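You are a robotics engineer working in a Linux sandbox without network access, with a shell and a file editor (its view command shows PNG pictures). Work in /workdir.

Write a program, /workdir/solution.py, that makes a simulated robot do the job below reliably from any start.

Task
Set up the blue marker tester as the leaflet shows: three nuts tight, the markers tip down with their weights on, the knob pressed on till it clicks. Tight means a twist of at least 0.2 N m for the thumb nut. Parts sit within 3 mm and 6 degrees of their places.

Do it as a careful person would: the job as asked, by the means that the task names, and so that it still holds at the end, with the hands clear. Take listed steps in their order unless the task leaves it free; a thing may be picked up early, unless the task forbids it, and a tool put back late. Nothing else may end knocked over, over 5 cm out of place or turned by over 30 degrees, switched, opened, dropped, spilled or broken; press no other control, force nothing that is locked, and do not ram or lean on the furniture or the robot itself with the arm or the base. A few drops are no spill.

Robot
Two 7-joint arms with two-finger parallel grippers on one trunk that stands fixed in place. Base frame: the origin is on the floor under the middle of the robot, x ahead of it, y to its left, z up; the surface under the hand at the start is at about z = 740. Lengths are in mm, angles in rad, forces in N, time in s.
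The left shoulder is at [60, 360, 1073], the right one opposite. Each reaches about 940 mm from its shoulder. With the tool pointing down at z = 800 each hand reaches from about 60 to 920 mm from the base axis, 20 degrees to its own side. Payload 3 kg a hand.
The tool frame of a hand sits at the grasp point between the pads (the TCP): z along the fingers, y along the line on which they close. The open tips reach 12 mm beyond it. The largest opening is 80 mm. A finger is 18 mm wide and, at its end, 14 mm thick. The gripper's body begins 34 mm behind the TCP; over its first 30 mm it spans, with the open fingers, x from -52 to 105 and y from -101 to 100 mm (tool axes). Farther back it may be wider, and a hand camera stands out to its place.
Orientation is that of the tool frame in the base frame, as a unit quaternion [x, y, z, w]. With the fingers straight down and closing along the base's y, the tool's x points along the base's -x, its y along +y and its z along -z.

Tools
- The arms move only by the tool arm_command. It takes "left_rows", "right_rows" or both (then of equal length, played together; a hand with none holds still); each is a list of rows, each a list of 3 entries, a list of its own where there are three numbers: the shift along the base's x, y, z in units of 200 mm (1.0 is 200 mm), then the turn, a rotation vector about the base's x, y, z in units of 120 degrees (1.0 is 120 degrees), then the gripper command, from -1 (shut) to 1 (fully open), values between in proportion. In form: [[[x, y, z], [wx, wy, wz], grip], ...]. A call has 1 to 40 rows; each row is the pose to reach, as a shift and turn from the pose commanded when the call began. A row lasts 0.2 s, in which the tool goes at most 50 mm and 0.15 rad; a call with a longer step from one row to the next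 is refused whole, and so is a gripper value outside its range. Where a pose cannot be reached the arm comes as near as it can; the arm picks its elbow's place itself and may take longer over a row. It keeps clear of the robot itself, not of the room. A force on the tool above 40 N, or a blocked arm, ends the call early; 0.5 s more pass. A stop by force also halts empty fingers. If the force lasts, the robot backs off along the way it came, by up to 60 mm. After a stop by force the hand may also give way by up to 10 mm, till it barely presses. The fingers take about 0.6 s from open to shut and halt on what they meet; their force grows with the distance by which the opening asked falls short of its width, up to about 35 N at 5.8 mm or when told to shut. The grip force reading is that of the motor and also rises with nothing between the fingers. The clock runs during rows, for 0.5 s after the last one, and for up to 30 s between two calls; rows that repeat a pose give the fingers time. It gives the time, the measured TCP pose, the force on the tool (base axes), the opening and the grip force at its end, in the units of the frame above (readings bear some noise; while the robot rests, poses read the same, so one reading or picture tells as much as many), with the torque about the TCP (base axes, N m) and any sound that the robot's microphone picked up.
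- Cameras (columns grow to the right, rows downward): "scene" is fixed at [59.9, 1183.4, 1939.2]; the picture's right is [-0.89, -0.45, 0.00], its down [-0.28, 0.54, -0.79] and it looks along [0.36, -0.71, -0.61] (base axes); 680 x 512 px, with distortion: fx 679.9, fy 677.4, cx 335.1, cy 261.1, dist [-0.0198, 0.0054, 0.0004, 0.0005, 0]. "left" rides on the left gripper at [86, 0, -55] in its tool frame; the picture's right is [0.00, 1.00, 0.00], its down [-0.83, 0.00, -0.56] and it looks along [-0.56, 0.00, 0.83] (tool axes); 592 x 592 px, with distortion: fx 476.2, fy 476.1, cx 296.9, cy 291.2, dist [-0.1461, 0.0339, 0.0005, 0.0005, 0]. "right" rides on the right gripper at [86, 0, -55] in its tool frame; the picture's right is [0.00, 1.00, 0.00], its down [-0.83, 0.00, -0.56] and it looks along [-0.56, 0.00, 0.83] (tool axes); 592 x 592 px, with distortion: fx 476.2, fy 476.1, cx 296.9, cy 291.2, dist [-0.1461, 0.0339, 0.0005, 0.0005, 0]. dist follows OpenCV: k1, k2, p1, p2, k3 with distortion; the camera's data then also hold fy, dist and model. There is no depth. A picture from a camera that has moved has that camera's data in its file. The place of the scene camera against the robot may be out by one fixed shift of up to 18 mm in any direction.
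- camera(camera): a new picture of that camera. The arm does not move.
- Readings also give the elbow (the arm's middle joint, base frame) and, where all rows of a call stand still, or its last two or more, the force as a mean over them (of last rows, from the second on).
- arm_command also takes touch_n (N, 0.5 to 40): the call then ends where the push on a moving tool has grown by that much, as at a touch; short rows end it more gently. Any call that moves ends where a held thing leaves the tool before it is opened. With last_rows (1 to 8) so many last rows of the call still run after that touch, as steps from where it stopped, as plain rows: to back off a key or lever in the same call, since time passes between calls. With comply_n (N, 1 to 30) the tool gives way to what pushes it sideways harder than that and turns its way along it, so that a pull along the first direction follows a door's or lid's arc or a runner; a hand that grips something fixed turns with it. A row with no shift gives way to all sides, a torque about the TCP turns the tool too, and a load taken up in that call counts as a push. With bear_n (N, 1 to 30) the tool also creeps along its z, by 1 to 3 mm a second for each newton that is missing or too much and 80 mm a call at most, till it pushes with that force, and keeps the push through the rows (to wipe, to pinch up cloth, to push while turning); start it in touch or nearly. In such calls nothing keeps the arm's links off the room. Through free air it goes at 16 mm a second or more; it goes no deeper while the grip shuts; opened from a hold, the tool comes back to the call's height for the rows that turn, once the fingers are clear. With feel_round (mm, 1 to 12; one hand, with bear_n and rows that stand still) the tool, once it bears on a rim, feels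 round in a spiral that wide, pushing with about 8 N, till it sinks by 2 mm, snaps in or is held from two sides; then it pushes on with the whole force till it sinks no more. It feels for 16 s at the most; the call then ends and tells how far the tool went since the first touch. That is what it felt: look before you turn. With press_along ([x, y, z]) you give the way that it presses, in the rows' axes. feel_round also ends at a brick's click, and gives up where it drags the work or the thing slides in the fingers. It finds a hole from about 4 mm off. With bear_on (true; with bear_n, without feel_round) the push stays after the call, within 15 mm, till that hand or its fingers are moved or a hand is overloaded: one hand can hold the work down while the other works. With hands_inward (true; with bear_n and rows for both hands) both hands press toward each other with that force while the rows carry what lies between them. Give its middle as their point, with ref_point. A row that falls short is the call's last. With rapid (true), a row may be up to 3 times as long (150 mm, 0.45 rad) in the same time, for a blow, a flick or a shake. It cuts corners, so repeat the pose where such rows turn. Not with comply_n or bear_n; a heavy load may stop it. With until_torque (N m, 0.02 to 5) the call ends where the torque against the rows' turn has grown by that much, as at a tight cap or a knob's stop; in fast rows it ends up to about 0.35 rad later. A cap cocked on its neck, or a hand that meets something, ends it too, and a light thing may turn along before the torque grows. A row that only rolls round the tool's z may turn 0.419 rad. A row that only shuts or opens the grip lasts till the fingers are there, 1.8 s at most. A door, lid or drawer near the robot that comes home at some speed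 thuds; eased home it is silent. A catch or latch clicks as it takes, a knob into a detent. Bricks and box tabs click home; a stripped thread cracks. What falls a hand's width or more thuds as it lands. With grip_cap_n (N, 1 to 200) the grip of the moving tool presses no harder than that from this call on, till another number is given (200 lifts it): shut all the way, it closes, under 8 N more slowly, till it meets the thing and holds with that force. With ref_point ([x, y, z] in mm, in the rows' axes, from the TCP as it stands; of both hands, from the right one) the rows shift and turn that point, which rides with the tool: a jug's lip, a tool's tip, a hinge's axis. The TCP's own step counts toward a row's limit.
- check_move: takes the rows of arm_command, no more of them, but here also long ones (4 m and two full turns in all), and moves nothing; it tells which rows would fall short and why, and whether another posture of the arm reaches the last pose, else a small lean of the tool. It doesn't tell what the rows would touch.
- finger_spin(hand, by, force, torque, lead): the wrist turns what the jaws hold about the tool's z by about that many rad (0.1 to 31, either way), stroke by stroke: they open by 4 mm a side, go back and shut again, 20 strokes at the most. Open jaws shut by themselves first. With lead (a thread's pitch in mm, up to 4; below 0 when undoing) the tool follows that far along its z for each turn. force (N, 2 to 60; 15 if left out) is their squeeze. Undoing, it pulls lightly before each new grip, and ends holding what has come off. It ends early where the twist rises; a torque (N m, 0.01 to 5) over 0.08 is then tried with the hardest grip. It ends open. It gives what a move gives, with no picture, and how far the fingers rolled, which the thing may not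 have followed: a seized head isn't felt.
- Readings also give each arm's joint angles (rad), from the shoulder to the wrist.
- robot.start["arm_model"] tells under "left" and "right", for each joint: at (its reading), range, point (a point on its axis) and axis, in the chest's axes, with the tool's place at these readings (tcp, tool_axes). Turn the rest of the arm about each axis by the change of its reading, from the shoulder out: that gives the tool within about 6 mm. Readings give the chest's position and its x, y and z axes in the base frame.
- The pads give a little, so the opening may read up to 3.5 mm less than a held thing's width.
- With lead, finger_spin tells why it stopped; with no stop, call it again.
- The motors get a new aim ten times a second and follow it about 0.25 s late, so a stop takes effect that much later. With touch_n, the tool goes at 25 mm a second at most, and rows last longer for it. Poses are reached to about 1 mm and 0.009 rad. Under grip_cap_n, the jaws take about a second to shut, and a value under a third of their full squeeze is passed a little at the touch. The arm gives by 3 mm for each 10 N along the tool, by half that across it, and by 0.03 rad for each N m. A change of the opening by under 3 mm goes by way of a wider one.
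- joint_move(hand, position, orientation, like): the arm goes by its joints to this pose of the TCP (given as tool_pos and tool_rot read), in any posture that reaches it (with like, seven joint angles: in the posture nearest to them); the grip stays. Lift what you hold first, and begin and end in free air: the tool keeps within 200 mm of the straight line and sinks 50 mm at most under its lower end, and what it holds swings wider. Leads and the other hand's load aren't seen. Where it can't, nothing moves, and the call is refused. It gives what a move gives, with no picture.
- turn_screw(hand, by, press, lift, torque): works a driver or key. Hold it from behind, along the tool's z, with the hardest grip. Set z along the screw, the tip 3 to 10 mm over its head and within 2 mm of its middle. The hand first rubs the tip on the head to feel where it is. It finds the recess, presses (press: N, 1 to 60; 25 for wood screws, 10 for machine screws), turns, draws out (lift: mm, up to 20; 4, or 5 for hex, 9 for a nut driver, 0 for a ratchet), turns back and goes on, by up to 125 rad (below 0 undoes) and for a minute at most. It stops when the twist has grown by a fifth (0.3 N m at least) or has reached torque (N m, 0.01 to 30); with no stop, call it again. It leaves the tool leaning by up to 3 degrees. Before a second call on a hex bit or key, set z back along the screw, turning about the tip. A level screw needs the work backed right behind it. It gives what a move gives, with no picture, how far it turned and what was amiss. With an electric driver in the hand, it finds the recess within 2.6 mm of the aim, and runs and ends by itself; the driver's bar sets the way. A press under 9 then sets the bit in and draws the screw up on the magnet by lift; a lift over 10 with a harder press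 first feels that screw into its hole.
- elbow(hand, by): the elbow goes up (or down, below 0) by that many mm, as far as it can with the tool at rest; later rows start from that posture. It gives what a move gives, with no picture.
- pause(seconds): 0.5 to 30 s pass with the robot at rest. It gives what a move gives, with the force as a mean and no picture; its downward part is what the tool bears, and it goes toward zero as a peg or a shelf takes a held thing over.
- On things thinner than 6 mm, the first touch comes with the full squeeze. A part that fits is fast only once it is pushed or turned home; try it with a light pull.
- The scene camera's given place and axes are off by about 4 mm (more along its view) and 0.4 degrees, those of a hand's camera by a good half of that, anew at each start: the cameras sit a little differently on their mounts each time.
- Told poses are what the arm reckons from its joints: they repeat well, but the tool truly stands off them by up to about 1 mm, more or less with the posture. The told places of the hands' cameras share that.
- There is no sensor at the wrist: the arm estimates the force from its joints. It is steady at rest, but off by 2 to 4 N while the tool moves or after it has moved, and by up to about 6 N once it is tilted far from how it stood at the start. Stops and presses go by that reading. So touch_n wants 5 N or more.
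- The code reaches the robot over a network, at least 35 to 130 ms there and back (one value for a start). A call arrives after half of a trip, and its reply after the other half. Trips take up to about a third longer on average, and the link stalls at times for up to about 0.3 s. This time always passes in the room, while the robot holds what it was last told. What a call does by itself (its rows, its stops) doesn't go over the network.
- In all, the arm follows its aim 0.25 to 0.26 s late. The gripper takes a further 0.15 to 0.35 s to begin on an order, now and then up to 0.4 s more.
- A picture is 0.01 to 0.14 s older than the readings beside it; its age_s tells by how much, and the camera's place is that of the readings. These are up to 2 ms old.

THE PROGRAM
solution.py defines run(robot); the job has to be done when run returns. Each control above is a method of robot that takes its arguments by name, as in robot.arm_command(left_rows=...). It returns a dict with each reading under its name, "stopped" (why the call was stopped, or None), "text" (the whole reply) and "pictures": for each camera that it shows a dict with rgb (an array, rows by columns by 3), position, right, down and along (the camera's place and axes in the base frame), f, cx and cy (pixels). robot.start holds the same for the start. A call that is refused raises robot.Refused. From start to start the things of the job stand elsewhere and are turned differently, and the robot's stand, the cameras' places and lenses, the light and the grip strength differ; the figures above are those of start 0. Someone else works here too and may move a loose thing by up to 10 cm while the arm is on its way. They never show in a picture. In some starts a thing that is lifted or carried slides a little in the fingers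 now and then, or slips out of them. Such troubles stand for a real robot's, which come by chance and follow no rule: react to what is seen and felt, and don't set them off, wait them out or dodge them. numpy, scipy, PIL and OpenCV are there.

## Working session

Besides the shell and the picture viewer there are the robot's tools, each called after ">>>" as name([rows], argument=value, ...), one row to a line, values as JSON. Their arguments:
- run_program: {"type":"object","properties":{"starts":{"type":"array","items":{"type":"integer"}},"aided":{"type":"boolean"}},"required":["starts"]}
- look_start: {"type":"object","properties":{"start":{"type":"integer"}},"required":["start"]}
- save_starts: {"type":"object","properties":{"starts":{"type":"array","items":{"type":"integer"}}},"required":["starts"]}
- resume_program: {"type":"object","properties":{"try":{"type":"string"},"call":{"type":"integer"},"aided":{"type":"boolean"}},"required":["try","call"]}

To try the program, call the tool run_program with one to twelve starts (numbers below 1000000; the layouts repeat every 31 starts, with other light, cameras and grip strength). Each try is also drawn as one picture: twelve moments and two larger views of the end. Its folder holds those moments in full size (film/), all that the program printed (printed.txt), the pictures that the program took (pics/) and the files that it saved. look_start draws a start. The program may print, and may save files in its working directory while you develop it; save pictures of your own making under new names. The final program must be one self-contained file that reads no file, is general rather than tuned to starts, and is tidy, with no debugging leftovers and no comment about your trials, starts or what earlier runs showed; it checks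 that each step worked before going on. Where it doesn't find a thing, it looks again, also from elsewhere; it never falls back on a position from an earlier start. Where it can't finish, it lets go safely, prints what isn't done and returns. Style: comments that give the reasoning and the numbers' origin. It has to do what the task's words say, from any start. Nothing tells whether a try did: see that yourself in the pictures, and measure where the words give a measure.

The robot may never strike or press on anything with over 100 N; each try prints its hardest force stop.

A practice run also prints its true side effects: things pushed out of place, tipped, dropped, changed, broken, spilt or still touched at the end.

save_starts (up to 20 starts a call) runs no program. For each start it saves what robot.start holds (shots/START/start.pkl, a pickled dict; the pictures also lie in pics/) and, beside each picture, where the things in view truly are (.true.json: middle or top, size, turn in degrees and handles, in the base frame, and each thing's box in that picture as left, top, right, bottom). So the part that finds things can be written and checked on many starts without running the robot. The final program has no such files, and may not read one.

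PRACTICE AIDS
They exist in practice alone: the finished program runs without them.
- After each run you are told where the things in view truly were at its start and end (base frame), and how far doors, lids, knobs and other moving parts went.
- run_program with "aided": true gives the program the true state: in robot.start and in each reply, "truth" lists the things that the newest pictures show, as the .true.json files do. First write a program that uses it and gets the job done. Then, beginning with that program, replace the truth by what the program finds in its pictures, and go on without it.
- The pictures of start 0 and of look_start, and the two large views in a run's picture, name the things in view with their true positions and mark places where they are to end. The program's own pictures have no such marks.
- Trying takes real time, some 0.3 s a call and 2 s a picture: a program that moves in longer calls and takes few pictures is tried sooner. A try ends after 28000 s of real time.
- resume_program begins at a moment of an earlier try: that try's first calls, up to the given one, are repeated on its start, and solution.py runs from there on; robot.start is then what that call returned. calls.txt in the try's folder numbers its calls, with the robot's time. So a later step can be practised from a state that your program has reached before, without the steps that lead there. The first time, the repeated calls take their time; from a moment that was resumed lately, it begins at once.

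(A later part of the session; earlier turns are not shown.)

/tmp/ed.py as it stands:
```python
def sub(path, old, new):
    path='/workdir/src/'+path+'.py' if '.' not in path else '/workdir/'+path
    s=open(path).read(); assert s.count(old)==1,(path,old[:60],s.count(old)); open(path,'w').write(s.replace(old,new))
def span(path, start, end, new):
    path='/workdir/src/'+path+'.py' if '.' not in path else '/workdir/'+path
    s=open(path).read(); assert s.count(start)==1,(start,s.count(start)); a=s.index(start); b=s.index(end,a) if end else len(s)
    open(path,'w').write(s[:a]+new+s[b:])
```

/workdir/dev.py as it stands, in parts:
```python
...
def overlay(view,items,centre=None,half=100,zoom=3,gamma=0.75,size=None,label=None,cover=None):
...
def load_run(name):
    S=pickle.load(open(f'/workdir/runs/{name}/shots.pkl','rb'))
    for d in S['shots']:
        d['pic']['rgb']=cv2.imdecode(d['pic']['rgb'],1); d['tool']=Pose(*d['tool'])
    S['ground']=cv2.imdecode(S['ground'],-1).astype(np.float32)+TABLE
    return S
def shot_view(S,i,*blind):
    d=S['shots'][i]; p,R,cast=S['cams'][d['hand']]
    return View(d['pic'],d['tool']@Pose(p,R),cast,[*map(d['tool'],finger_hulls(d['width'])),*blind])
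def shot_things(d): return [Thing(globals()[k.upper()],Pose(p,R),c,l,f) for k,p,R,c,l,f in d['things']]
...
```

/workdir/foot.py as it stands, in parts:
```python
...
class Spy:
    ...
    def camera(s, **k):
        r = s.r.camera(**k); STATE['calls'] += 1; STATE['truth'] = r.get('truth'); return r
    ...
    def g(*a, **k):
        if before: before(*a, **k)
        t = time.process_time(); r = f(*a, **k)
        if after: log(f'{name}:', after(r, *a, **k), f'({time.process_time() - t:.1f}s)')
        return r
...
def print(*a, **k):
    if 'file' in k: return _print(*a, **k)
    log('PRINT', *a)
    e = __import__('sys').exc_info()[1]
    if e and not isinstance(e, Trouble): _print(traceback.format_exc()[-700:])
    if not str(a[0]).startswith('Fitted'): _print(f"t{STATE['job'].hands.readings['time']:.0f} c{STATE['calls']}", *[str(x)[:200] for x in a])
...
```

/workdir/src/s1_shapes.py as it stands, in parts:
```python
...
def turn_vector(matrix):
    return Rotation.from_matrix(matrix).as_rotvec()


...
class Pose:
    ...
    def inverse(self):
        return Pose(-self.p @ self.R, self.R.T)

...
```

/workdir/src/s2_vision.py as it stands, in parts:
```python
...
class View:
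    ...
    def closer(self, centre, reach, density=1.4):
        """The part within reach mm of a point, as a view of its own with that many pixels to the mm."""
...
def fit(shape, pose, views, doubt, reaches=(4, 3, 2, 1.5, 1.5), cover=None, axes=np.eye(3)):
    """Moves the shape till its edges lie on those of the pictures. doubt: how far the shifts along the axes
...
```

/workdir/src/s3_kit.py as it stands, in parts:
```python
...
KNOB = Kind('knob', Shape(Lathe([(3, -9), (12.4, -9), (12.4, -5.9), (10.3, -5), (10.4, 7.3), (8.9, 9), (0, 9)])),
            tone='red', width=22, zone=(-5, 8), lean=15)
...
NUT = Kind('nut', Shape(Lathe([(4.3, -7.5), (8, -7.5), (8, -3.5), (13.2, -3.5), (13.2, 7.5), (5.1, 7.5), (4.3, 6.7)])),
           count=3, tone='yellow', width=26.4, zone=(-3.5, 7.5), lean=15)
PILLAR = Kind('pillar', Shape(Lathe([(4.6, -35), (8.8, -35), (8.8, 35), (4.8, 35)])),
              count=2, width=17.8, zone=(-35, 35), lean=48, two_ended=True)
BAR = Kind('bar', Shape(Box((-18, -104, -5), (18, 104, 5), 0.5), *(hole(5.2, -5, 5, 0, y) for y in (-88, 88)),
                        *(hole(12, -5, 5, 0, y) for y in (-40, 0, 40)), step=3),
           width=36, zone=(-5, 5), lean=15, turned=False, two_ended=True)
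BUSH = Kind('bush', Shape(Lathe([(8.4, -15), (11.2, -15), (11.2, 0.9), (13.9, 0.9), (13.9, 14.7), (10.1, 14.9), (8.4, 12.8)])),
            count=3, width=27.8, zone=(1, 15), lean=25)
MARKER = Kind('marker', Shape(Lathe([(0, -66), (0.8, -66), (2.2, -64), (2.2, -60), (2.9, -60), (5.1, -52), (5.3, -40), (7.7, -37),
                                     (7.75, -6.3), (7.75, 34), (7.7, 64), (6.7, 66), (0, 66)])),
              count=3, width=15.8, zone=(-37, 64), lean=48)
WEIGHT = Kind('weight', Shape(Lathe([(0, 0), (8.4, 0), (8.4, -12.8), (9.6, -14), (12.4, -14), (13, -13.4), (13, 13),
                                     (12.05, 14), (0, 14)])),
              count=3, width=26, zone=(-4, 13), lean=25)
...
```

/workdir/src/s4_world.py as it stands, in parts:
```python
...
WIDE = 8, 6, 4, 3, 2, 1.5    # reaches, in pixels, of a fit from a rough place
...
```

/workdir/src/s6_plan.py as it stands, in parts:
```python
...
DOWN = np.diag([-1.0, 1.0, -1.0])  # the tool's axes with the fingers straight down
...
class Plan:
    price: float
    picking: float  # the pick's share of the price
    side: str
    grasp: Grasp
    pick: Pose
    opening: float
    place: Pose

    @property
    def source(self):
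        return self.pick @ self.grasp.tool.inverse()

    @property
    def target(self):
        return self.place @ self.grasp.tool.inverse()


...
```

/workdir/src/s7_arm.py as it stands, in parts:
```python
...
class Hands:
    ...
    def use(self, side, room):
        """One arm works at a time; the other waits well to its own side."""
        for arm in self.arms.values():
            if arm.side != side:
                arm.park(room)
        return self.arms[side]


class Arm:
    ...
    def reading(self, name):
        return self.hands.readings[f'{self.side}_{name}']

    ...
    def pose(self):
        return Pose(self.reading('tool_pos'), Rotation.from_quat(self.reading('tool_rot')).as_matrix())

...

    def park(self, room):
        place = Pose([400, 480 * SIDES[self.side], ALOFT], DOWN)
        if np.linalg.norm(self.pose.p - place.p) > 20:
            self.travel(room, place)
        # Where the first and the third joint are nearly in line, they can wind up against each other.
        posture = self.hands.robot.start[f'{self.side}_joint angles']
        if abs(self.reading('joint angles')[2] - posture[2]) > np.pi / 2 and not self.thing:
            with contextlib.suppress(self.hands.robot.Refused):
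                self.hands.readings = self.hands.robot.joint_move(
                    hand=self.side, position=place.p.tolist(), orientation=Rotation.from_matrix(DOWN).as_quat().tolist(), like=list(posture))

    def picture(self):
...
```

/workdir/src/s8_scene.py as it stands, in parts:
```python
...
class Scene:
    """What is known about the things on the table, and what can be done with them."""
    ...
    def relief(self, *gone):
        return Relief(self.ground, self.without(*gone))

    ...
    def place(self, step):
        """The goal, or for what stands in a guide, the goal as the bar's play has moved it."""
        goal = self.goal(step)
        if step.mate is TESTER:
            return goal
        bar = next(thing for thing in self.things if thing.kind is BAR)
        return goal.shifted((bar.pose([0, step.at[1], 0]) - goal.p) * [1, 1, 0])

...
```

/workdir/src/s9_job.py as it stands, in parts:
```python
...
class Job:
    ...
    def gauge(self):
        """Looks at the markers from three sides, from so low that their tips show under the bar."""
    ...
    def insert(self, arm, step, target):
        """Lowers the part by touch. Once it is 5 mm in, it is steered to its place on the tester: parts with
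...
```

>>> resume_program(try="046_start254", call=47)

```text
start 254: the program ran to its end; ended at 139 s after 11 calls; force stops 0; side effects: none; picture: runs/047_start254/film.png
truly, at the start (base frame, mm): thrust ring middle [627.0, 2.0, 752.0], turned -111.0 degrees; test disc middle [715.0, -320.0, 750.0], turned 21.0 degrees; pillar middle [770.0, 166.0, 785.0], turned -90.0 degrees; pillar middle [770.0, 120.0, 785.0], turned -90.0 degrees; bridge bar middle [599.0, -75.0, 745.0], turned -93.0 degrees; guide bush middle [486.0, 3.0, 755.0], turned 37.0 degrees; test marker middle [820.0, 122.0, 820.0], turned -90.0 degrees; load weight middle [723.0, 39.0, 760.0], turned -90.0 degrees; guide bush middle [729.0, 240.0, 755.0], turned -40.0 degrees; test marker middle [820.0, 74.0, 820.0], turned -90.0 degrees; load weight middle [532.0, 99.0, 754.0], turned 142.0 degrees; guide bush middle [556.0, 70.0, 753.0], turned -87.0 degrees; test marker middle [819.0, 167.0, 820.0], turned -90.0 degrees; load weight middle [514.0, -89.0, 754.0], turned 168.0 degrees; thumb nut middle [679.0, 277.0, 747.0], turned -11.0 degrees; thumb nut middle [580.0, 157.0, 753.0], turned 87.0 degrees
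truly, at the end (base frame, mm): thrust ring middle [627.0, 2.0, 752.0], turned -111.0 degrees; test disc middle [715.0, -320.0, 750.0], turned 21.0 degrees; pillar middle [770.0, 166.0, 785.0], turned -90.0 degrees; pillar middle [770.0, 120.0, 785.0], turned -90.0 degrees; bridge bar middle [599.0, -75.0, 745.0], turned -93.0 degrees; test marker middle [820.0, 122.0, 820.0], turned -90.0 degrees; load weight middle [723.0, 39.0, 760.0], turned -90.0 degrees; guide bush middle [729.0, 240.0, 755.0], turned -40.0 degrees; test marker middle [820.0, 74.0, 820.0], turned -90.0 degrees; load weight middle [480.0, 168.0, 754.0], turned 135.0 degrees; guide bush middle [526.0, 70.0, 755.0], turned 81.0 degrees; test marker middle [819.0, 167.0, 820.0], turned -90.0 degrees; load weight middle [514.0, -89.0, 754.0], turned 168.0 degrees; thumb nut middle [679.0, 277.0, 747.0], turned -11.0 degrees; thumb nut middle [580.0, 157.0, 753.0], turned 87.0 degrees; thumb nut middle [598.0, -243.0, 747.0], turned 84.0 degrees
t116 c0 J [-2.162, -0.649, 2.854, 2.143, -0.412, -0.124, 0.695] [526.5  70.8 803.8]
t132 c9 after travel [-2.517, 0.892, 2.29, 2.616, -0.656, 1.278, 0.222] [ 399.1 -479.9 1060.3]
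t138 c10 J [-0.068, -0.592, -0.253, 2.655, -0.164, 1.07, -0.199] [ 400.5 -480.1 1059.7] 179.77081730212143
t138 c11 [-0.07, -0.592, -0.253, 2.655, -0.164, 1.07, -0.199] [400.5, -480.1, 1059.9] time: 138.5
left_tool_pos: [400.2, 479.9, 1060.1]
left_tool_rot: [0.002, 1.0, -0.002, -0.001]
left_contact_force: [-2.5, 0.3, -0.3]
left_torque: [-0.16, -0.3, -0.13]
left_grip_width: 36.4
left_finger_
```

```bash
cd /workdir; cat > /tmp/e2.py <<'EOF'
exec(open('/tmp/ed.py').read())
sub('s7_arm', '''        # Where the first and the third joint are nearly in line, they can wind up against each other.
        posture = self.hands.robot.start[f'{self.side}_joint angles']
        if abs(self.reading('joint angles')[2] - posture[2]) > np.pi / 2 and not self.thing:
            with contextlib.suppress(self.hands.robot.Refused):
                self.hands.readings = self.hands.robot.joint_move(
                    hand=self.side, position=place.p.tolist(), orientation=Rotation.from_matrix(DOWN).as_quat().tolist(), like=list(posture))
''', '''        if self.wound:
            robot = self.hands.robot
            with contextlib.suppress(robot.Refused):
                self.hands.readings = robot.joint_move(
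                    hand=self.side, position=place.p.tolist(), orientation=Rotation.from_matrix(DOWN).as_quat().tolist(),
                    like=robot.start[f'{self.side}_joint angles'])
''')
sub('s7_arm', '''    @property
    def load(self):''', '''    @property
    def wound(self):
        """Where the first and the third joint are nearly in line, they can wind up against each other. The
        third has 2.86 rad to either side, and a move may take one of these."""
        return abs(self.reading('joint angles')[2]) > 1.86

    @property
    def load(self):''')
sub('s7_arm', '''            if arm.side != side:
                arm.park(room)''', '''            if arm.side != side or arm.wound:
                arm.park(room)''')
sub('s7_arm', '''    def park(self, room):
''', '''    def park(self, room):
        """Takes the hand high up to its own side. There the arm is free to unwind."""
''')
EOF
python /tmp/e2.py; grep -n "c31[0-9] \|c30[5-9] " runs/046_start269/log.txt | cut -c1-300; grep -n "plan_strokes" runs/046_start269/log.txt; grep -n "def plan_strokes" -A32 src/s6_plan.py
```

```text
508:      . 698.0 c306 r n24  p[400.0, -479.7, 1059.7] F[1.6, -0.3, -0.7] T[0.07, 0.24, -0.09] w37.1 g0 e1375  
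509:      . 703.1 c307 l n22  p[798.9, 140.4, 812.3] F[-0.4, -0.3, 1.4] T[0.18, -0.04, 0.11] w41.0 g0 e1151  
512:      . 705.3 c309 l n7  p[800.6, 135.4, 782.5] F[0.8, 1.5, -0.8] T[-0.16, 0.0, 0.06] w41.0 g0 e1134  
513:      . 706.3 c310 l n2  p[800.7, 135.4, 782.5] F[1.3, 1.9, -1.1] T[-0.16, 0.08, -0.01] w41.0 g0 e1134  
514:      . 708.5 c311 l n8 {'touch_n': 8} p[800.9, 136.0, 753.6] F[-0.6, 0.8, 1.3] T[0.08, 0.05, 0.13] w41.0 g0 e1114  
515:      . 709.7 c312 l n1  p[800.8, 135.9, 753.5] F[-0.3, 1.1, 1.5] T[0.0, 0.08, 0.1] w25.9 g27 e1114  
516:      . 711.1 c313 l n4  p[801.0, 135.5, 771.5] F[1.0, -0.8, 0.6] T[0.07, 0.25, -0.07] w25.9 g27 e1127  
517:      . 715.1 c314 l n17  p[503.5, 136.8, 781.8] F[0.2, 0.2, -0.7] T[-0.02, 0.08, 0.12] w25.9 g27 e1320  
518:      . 717.5 c315 l n9 {'touch_n': 8} p[504.6, 136.4, 753.3] F[0.5, 1.7, 1.5] T[-0.15, -0.06, 0.06] w25.9 g27 e1301 stopped in row 9 (left hand): the force on the tool passed its limit at 40 N (the readings are from after the  
523:      . 719.5 c317 l n4  p[503.0, 136.3, 780.9] F[2.2, 1.0, -0.2] T[-0.11, 0.2, -0.15] w25.9 g27 e1319  
524:      . 721.9 c318 l n9 {'touch_n': 8} p[505.2, 136.4, 753.5] F[-0.8, 0.7, 1.6] T[0.19, -0.1, 0.16] w25.9 g27 e1301 stopped in row 9 (left hand): the force on the tool changed by as much as was asked; the commanded pose now li 
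525:      . 723.4 c319 l n1  p[505.2, 136.4, 753.5] F[-0.7, 1.6, -0.2] T[-0.12, -0.01, -0.01] w37.0 g0 e1301  
322:[ 350.4 c184] plan_strokes: right [ 700.  -189.8  825.3] T180.0 90.0 (0.1s)
471:[ 584.0 c277] plan_strokes: right [ 742.  -101.8  875.3] T180.0 225.0 (0.1s)
592:[ 791.9 c355] plan_strokes: right [ 742.  -277.8  875.3] T180.0 225.0 (0.1s)
390:def plan_strokes(room, nut):
391-    """The hand that turns a nut best, its first pose, and the degrees that it can then turn clockwise."""
392-    best = 0, None, None, 0
393-    for side, pitch in itertools.product(SIDES, (0, 3, -3, 6, -6, 10, -10, 15, -15)):
394-        R = turn([0, np.radians(pitch), 0]) @ DOWN
395-        ps, Rs = round_about(NUT, nut, Pose([0, 0, 7.8 + abs(pitch) / 8], R))
396-        roll = lean_and_roll(side, ps, Rs)[2]
397-        free = (np.abs(roll) < np.radians(116)) & (stretch(side, ps + 15 * UP, Rs) < SPAN)
398-        if free.any():
399-            free[free] = room.sinking(side, ps[free], Rs[free], NUT.width, NUT.width + RELEASE)[:, 2] <= 0
400-        for is_free, run in itertools.groupby(np.argsort(-roll), key=lambda i: free[i]):
401-            run = list(run)
402-            angle = 7.5 * (len(run) - 1)
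403-            # Only a hand that stands straight on the nut may roll fast.
404-            worth = angle / (1 + 0.3 * abs(pitch)) * is_free
405-            if worth > best[0]:
406-                best = worth, side, Pose(ps[run[0]], Rs[run[0]]), angle
407-    return best[1:]
408-
409-
410-# ---------------------------------------------------------------- raking
411-
412-class Rake:
413-    """A marker in the hand reaches 110 mm beyond the fingers, into gaps and over the rack. It hooks a part
414-    by its hole or pushes it from behind. held: the marker's pose in the tool frame."""
415-    BACKLASH = 2.5  # mm that the marker goes before it meets the part
416-
417-    def __init__(self, relief, side, held, thing):
418-        self.side, self.room, self.start = side, Room(relief), thing.pose.p[:2]
419-        kind, floor = thing.kind, thing.skin(4)[:, 2].min()
420-        hooks = kind in (RING, NUT, BUSH) and not 25 < thing.pose.tilt < 155
421-        # The marker's nose is 5.3 mm in radius. A pushed part veers off, so it is looked at after 30 mm.
422-        self.behind = 0 if hooks else kind.width / 2 + 5.3 + self.BACKLASH
```

```bash
cd /workdir; for d in runs/046_start* runs/045_start*; do echo -n "$d "; grep -a " G c" $d/printed.txt | tail -1 | cut -c1-200; done; grep -a " G c" runs/046_start267/printed.txt
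```

```text
runs/046_start250 t931 c455 G c +0.4 +0.8 | t +0.6 +0.7 w -0.6 -2.0 =2.1 | t +0.2 +0.7 w +0.7 -1.7 =1.8 | t -0.2 +0.9 w -0.3 -2.3 =2.4
runs/046_start251 t1162 c517 G c +0.3 +0.3 | t -0.0 +0.1 w -1.7 -0.7 =1.8 | t +0.4 +0.3 w -1.9 +0.5 =2.0 | t -0.1 +0.2 w -1.2 -1.8 =2.2
runs/046_start254 runs/046_start256 t1336 c602 G c +0.0 +0.5 | t -0.2 +0.4 w -1.4 -0.6 =1.6 | t -0.1 +0.6 w -1.0 -2.1 =2.4 | t -0.2 +0.3 w +0.2 -0.3 =0.4
runs/046_start258 t1316 c617 G c +0.4 +0.1 | t +0.3 +0.4 w -2.1 -1.4 =2.5 | t +0.9 -0.1 w -2.1 -0.7 =2.2 | t +0.6 -0.5 w -2.2 -0.6 =2.3
runs/046_start259 t1176 c554 G c +0.1 +0.6 | t -0.1 +0.5 w -2.3 -0.7 =2.4 | t -0.3 +1.0 w +0.8 -2.3 =2.4 | t -0.8 +0.6 w +0.3 -1.5 =1.5
runs/046_start260 t1523 c691 G c +0.5 +1.2 | t +0.4 +1.7 w -1.0 -1.7 =2.0 | t +0.8 +1.3 w -1.3 -1.6 =2.1 | t +0.9 +1.0 w +1.0 -1.9 =2.2
runs/046_start263 t1559 c719 G c +0.2 +0.6 | t -0.2 +0.9 w -0.6 -1.8 =1.9 | t +0.3 +1.3 w +1.0 -2.1 =2.4 | t +0.2 +1.0 w +0.2 -1.5 =1.6
runs/046_start265 t1453 c667 G c +0.2 +0.5 | t +0.3 +0.9 w -0.9 -1.8 =2.1 | t +0.0 +0.6 w -1.4 -1.5 =2.1 | t +0.2 +0.8 w -0.6 -2.4 =2.5
runs/046_start267 t1756 c831 G c +0.5 +0.4 | t -0.3 +0.6 w -2.1 -1.0 =2.3 | t +0.6 +0.3 w +0.9 +2.1 =2.4 | t +0.4 +0.4 w -2.1 +0.0 =2.1
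runs/046_start269 t1262 c588 G c +0.2 +0.4 | t +0.3 -0.1 w -0.6 -1.8 =2.0 | t -0.1 +0.4 w -2.4 -0.4 =2.5 | t -0.4 +0.0 w -1.1 -1.9 =2.2
runs/046_start274 t1178 c550 G c -0.1 -0.2 | t -0.6 -0.2 w -1.2 +1.6 =2.0 | t +0.2 -0.6 w -2.5 +0.5 =2.5 | t -0.4 +0.0 w -0.5 +2.1 =2.1
runs/045_start217 t1179 c521 G c +0.0 +0.5 | t -0.2 +0.3 w -1.2 -1.2 =1.8 | t -0.0 +0.5 w -1.2 -2.0 =2.4 | t -0.6 +0.6 w -0.6 -1.9 =2.0
runs/045_start218 t1157 c528 G c +0.3 +0.4 | t +0.4 +0.2 w -1.4 -1.8 =2.3 | t +0.1 -0.1 w -1.5 -1.4 =2.0 | t +0.0 +0.6 w -1.8 -1.4 =2.3
runs/045_start221 t1225 c547 G c +0.3 +0.9 | t +0.2 +0.6 w -1.6 -0.4 =1.6 | t -0.4 +0.9 w -2.0 -0.5 =2.1 | t -0.5 +0.7 w +0.5 -1.5 =1.6
runs/045_start222 t1079 c527 G c +0.3 +0.6 | t +0.4 +0.3 w -2.3 -0.3 =2.3 | t +0.1 +0.5 w +1.0 -2.2 =2.4 | t -0.4 +0.4 w -1.4 -0.7 =1.6
runs/045_start224 t1080 c489 G c +0.5 +0.7 | t +0.7 +0.4 w -0.1 -1.6 =1.6 | t +0.6 +0.3 w -0.6 -1.3 =1.4 | t +0.3 -0.1 w +1.0 -0.6 =1.2
runs/045_start226 t1148 c540 G c +0.6 +0.2 | t +0.7 +0.1 w -1.2 -0.6 =1.4 | t +0.8 +0.2 w -1.0 -1.9 =2.2 | t +0.8 -0.3 w -1.4 -2.0 =2.5
runs/045_start230 t1517 c691 G c +0.1 +0.3 | t +0.1 -0.0 w -0.5 -2.3 =2.4 | t +0.2 -0.1 w +0.2 -1.7 =1.8 | t -0.6 +0.0 w -0.8 -1.9 =2.1
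runs/045_start233 t1229 c566 G c +0.1 +0.6 | t -0.1 +0.4 w -1.6 -1.9 =2.5 | t -0.8 +0.2 w -0.9 -1.1 =1.4 | t -0.7 +0.2 w -1.2 -2.2 =2.5
runs/045_start239 t1556 c663 G c +0.1 +0.9 | t -0.2 +0.7 w +0.2 -2.4 =2.4 | t +0.4 +0.2 w +0.6 -1.8 =1.9 | t +0.3 +0.4 w +1.3 +0.3 =1.4
runs/045_start242 t1447 c683 G c +0.6 +0.9 | t +0.7 +0.9 w -1.5 -2.0 =2.5 | t +0.6 +0.6 w -0.3 -1.7 =1.7 | t +0.1 +0.4 w -0.0 -1.5 =1.5
runs/045_start243 runs/045_start246 t1072 c507 G c +0.4 -0.0 | t +0.2 +0.1 w -1.8 -1.2 =2.2 | t +0.3 -0.0 w -1.6 +1.6 =2.3 | t +0.3 +0.0 w -1.5 -1.5 =2.2
t1310 c572 G c +0.6 +0.2
t1439 c649 G c +0.6 +0.3 | t +1.4 +0.8 | t +1.1 +0.3 | t +0.8 +0.5
t1468 c667 G c +0.7 +0.3 | t +0.5 +0.2 | t +1.0 +0.4 | t +0.7 +0.6
t1601 c738 G c +0.6 +0.4 | t +0.2 +0.1 w -2.3 +2.4 =3.4 | t +1.0 +0.3 w +1.1 +2.0 =2.3 | t +0.8 +0.5
t1638 c762 G c +0.5 +0.4 | t +0.4 -0.7 w -1.6 +2.8 =3.2 | t +0.9 +0.3 w +1.1 +2.0 =2.3 | t +0.6 +0.5
t1717 c809 G c +0.6 +0.4 | t -0.1 +0.6 w -1.8 -1.0 =2.1 | t +0.8 +0.3 w +1.1 +2.0 =2.4 | t +0.5 +0.5
t1756 c831 G c +0.5 +0.4 | t -0.3 +0.6 w -2.1 -1.0 =2.3 | t +0.6 +0.3 w +0.9 +2.1 =2.4 | t +0.4 +0.4 w -2.1 +0.0 =2.1
```

```bash
cd /workdir; cat dev.py | head -80; grep -n "^def fit" -A62 src/s2_vision.py; grep -n "WEIGHT" src/s3_kit.py
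```

```text
import glob,pickle,time,sys
from dv import *
for _f in sorted(glob.glob('/workdir/src/s*.py')): exec(compile(open(_f).read(),_f,'exec'))
np.set_printoptions(precision=2,suppress=True,linewidth=200)
def told(p): 
    U,_,V=np.linalg.svd(np.array([p['right'],p['down'],p['along']]).T); return Pose(p['position'],U@V)
def toolpose(d): return Pose(d['state'][d['hand']+'_tool_pos'],Rot.from_quat(d['state'][d['hand']+'_tool_rot']).as_matrix())
def overlay(view,items,centre=None,half=100,zoom=3,gamma=0.75,size=None,label=None,cover=None):
    im=view.rgb
    if centre is None: c=np.array([296,296]); half=296
    else: c=np.clip(view.project(centre),-200,800).round().astype(int)
    if size: zoom=size/(2*half)
    M=np.array([[zoom,0,(half-c[0]+.5)*zoom-.5],[0,zoom,(half-c[1]+.5)*zoom-.5]],float); n=int(round(2*half*zoom))
    o=cv2.warpAffine(im,M,(n,n),flags=cv2.INTER_CUBIC); o=(255*(o/max(np.percentile(o,99.5),60)).clip(0,1)**gamma).astype(np.uint8).copy()
    for k,(shape,pose) in enumerate(items):
        _,uv,_=view.outline(shape,pose,cover)
        for q in uv@M[:,:2].T+M[:,2]: cv2.circle(o,(int(q[0]*16),int(q[1]*16)),14,[(255,0,255),(255,255,0),(0,255,255)][k%3],-1,cv2.LINE_AA,4)
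    if label: cv2.putText(o,label,(3,14),0,0.45,(255,255,255))
    return o
def tpose(t):
    return Pose(t['centre'],about_z(t['yaw']))
MOUNTS={k:Pose(*v) for k,v in pickle.load(open('/workdir/mounts0.pkl','rb')).items()}
def views_of(n,D,mounts=None):
    casts={h:colour_cast([d['pic'] for d in D[:12] if d['hand']==h]) for h in ('left','right') if any(d['hand']==h for d in D[:12])}
    out=[]
    for d in D:
        tool=toolpose(d); h=d['hand']
        out.append(View(d['pic'],tool@(mounts[h] if mounts else MOUNTS[n,h]),casts[h],[tool(p) for p in finger_hulls(d['state'][h+'_grip_width'])]))
    return out
def load_run(name):
    S=pickle.load(open(f'/workdir/runs/{name}/shots.pkl','rb'))
    for d in S['shots']:
        d['pic']['rgb']=cv2.imdecode(d['pic']['rgb'],1); d['tool']=Pose(*d['tool'])
    S['ground']=cv2.imdecode(S['ground'],-1).astype(np.float32)+TABLE
    return S
def shot_view(S,i,*blind):
    d=S['shots'][i]; p,R,cast=S['cams'][d['hand']]
    return View(d['pic'],d['tool']@Pose(p,R),cast,[*map(d['tool'],finger_hulls(d['width'])),*blind])
def shot_things(d): return [Thing(globals()[k.upper()],Pose(p,R),c,l,f) for k,p,R,c,l,f in d['things']]
def by_call(S,c): return min(range(len(S['shots'])),key=lambda i:abs(S['shots'][i]['call']-c))
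165:def fit(shape, pose, views, doubt, reaches=(4, 3, 2, 1.5, 1.5), cover=None, axes=np.eye(3)):
166-    """Moves the shape till its edges lie on those of the pictures. doubt: how far the shifts along the axes
167-    (mm) and the turns about them (degrees) may be off at the outset. Gives the pose and the share of the edges found."""
168-    frame = np.kron(np.eye(2), axes)
169-    weight = frame / (np.r_[doubt[:3], np.radians(doubt[3:])] + 1e-5) ** 2 @ frame.T
170-    moved, score = np.zeros(6), 0.0
171-    for reach in reaches:
172-        rows = []
173-        for view in views:
174-            points, uv, normals = view.outline(shape, pose, cover)
175-            if len(points) >= 8:
176-                # Neighbouring points share their errors, so a view weighs as 30 points at the most.
177-                rows.append(np.c_[motion(view, points, uv, normals, pose.p), *view.nearest_edges(uv, normals, reach),
178-                                  np.full(len(points), min(1, 30 / len(points)))])
179-        if not rows:
180-            return pose, 0.0
181-        rows = np.concatenate(rows)
182-        slope, (gap, clear, share) = rows[:, :6], rows[:, 6:].T
183-        step = np.zeros(6)
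184-        for _ in range(4):
185-            agree = share * clear / (1 + ((gap - slope @ step) / (0.5 * reach)) ** 2) ** 2
186-            step = np.linalg.solve(slope.T @ (slope * agree[:, None]) + weight, slope.T @ (gap * agree) - weight @ moved)
187-        moved += step
188-        pose = Pose(pose.p + step[:3], turn(step[3:]) @ pose.R)
189-        score = np.mean(clear * np.exp(-(gap - slope @ step) ** 2))
190-    return pose, score
191-
192-
193-def borne_out(shape, pose, view):
194-    """For each patch of 4 pixels that the shape's edges cross, how well the picture shows an edge there.
195-    Unlike a fit's score, this doesn't count it many times if several rims fall on one line."""
196-    _, uv, normals = view.outline(shape, pose)
197-    if len(uv) < 8:
198-        return np.zeros(1)
199-    gap, clear = view.nearest_edges(uv, normals, 1.5)
200-    patches = np.unique(uv // 4, axis=0, return_inverse=True)[1].ravel()
201-    best = np.zeros(patches.max() + 1)
202-    np.maximum.at(best, patches, clear * np.exp(-gap ** 2))
203-    return best
82:WEIGHT = Kind('weight', Shape(Lathe([(0, 0), (8.4, 0), (8.4, -12.8), (9.6, -14), (12.4, -14), (13, -13.4), (13, 13),
85:SMALL_KINDS = KNOB, RING, NUT, BUSH, WEIGHT
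121:        return {WEIGHT: 10, MARKER: 6}.get(self.kind, 4.5)
139:            *(Step(f'the {name} weight', WEIGHT, at, 148, 148, MARKER) for name, at in zip(thirds, GUIDES))]
```

View /workdir/runs/046_start267/film.png

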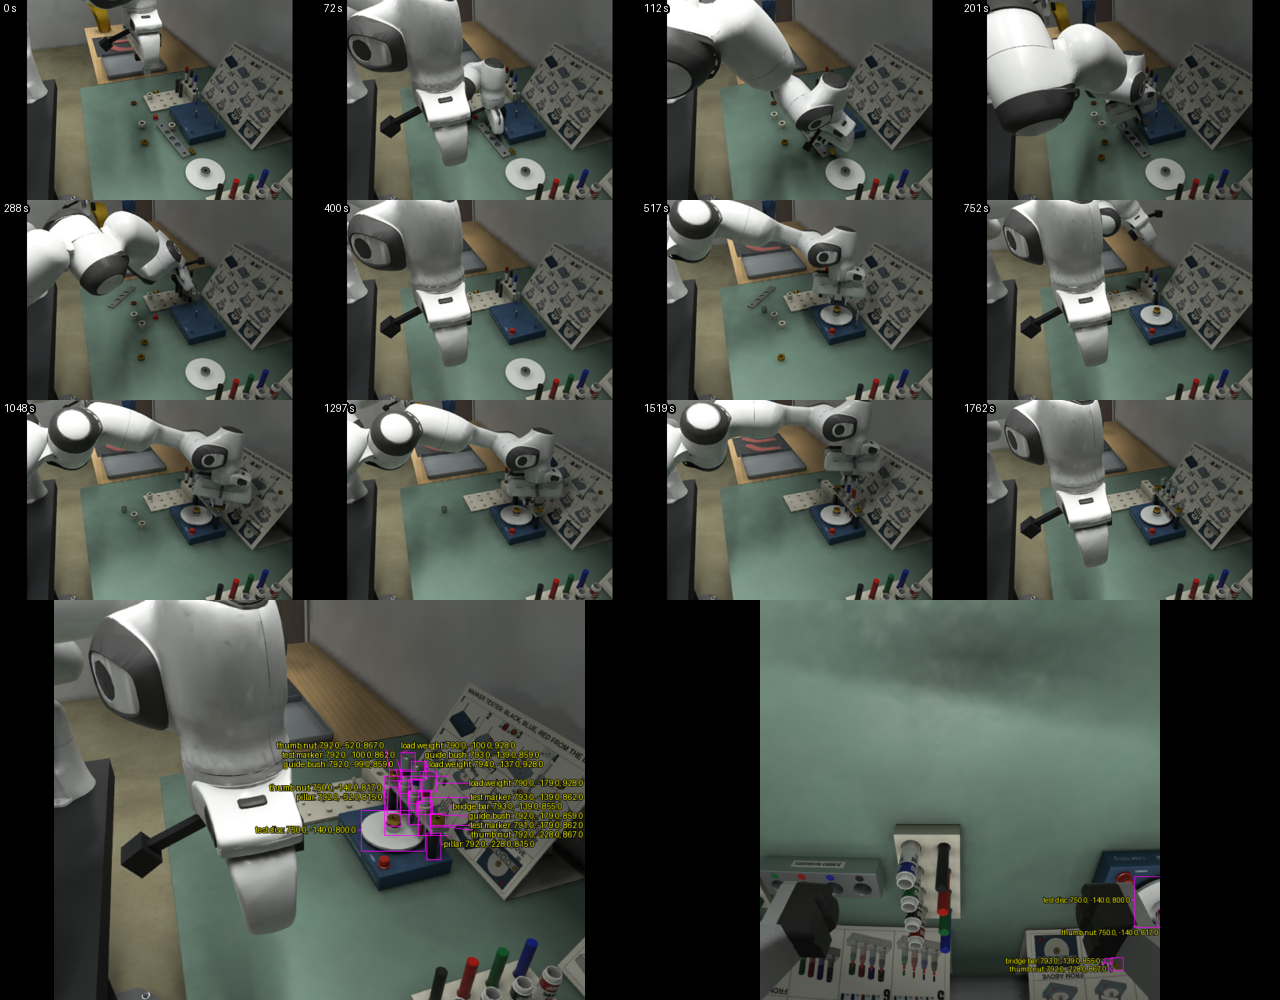

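```bash
cd /workdir; export OMP_NUM_THREADS=1; cat > /tmp/g1.py <<'EOF'
import sys; sys.path.insert(0,'/workdir')
from dev import *
S=load_run(sys.argv[1]); n=len(S['shots'])
sc=Scene(); sc.things=shot_things(S['shots'][-1]); sc.tester=sc.things[0]; sc.ground=S['ground']
print('tester',sc.tester.pose.p,sc.tester.pose.yaw)
views=[shot_view(S,i) for i in range(n-3,n)]
old=[v.camera for v in views]
sc.gauge(views)
for v,o in zip(views,old):
    d=v.camera@o.inverse(); print('corr at top',d(sc.tester.pose([42,0,148]))-sc.tester.pose([42,0,148]),'at base',d(sc.tester.pose.p)-sc.tester.pose.p,'rot',np.degrees(turn_vector(d.R)))
T=sc.tester.pose
W=[t for t in sc.things if t.kind is WEIGHT]
for t in sc.things:
    if t.kind in (WEIGHT,BAR,MARKER): print(t.kind.name,T.inverse()(t.pose.p)-[42,0,0],round(t.pose.tilt,1))
for t in sc.things:
    if t.kind in (NUT,PILLAR,KNOB,BUSH):
        near=[v.closer(t.pose.p,t.kind.size+20,2.2) for v in views]
        p,s=fit(t.kind.shape,t.pose,near,[2,2,0.3,0,0,0],(12,*WIDE),sc.relief(t)); print(t.kind.name,T.inverse()(p.p),round(s,2))
ims=[]
for v in views:
    c=v.closer(T([42,0,140]),75,2.2*2)
    ims.append(overlay(v,[(t.kind.shape,t.pose) for t in W],T([42,0,145]),half=150,size=600))
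cv2.imwrite('/tmp/g.png',np.hstack(ims)[:,:,::-1][120:480])
EOF
python /tmp/g1.py 046_start267; sed -n 80,84p src/s3_kit.py
```

```text
tester [ 750.62 -138.81  780.  ] 0.019027616871108592
corr at top [-1.08 -0.46 -0.21] at base [-1.05 -0.61 -0.22] rot [-0.06 -0.01 -0.02]
corr at top [-0.94 -0.78 -1.09] at base [-0.99 -0.83 -1.07] rot [-0.02  0.02 -0.02]
corr at top [-0.88 -0.76 -1.01] at base [-0.86 -0.72 -1.01] rot [ 0.01 -0.01 -0.02]
bar [ 0.54  0.36 75.26] 0.0
marker [ 0.8   1.26 82.59] 0.9
marker [-0.41 39.83 82.2 ] 0.7
marker [ -0.67 -39.71  82.51] 0.9
weight [ -2.1   39.03 148.32] 0.4
weight [  0.92   2.15 148.56] 1.5
weight [ -2.11 -39.99 148.23] 0.3
pillar [42. 88. 35.] 0.0
nut [-0.08  0.1  37.55] 0.65
bush [ 42.04 -39.75  79.16] 0.55
bush [41.93 40.38 79.15] 0.48
knob [-57.76 -82.02   9.06] 0.47
bush [42.4   0.58 79.42] 0.59
nut [ 42.18 -88.13  87.6 ] 0.49
nut [42.07 88.35 87.78] 0.44
pillar [ 42. -88.  35.] 0.0
                                     (7.75, -6.3), (7.75, 34), (7.7, 64), (6.7, 66), (0, 66)])),
              count=3, width=15.8, zone=(-37, 64), lean=48)
WEIGHT = Kind('weight', Shape(Lathe([(0, 0), (8.4, 0), (8.4, -12.8), (9.6, -14), (12.4, -14), (13, -13.4), (13, 13),
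                                     (12.05, 14), (0, 14)])),
              count=3, width=26, zone=(-4, 13), lean=25)
```

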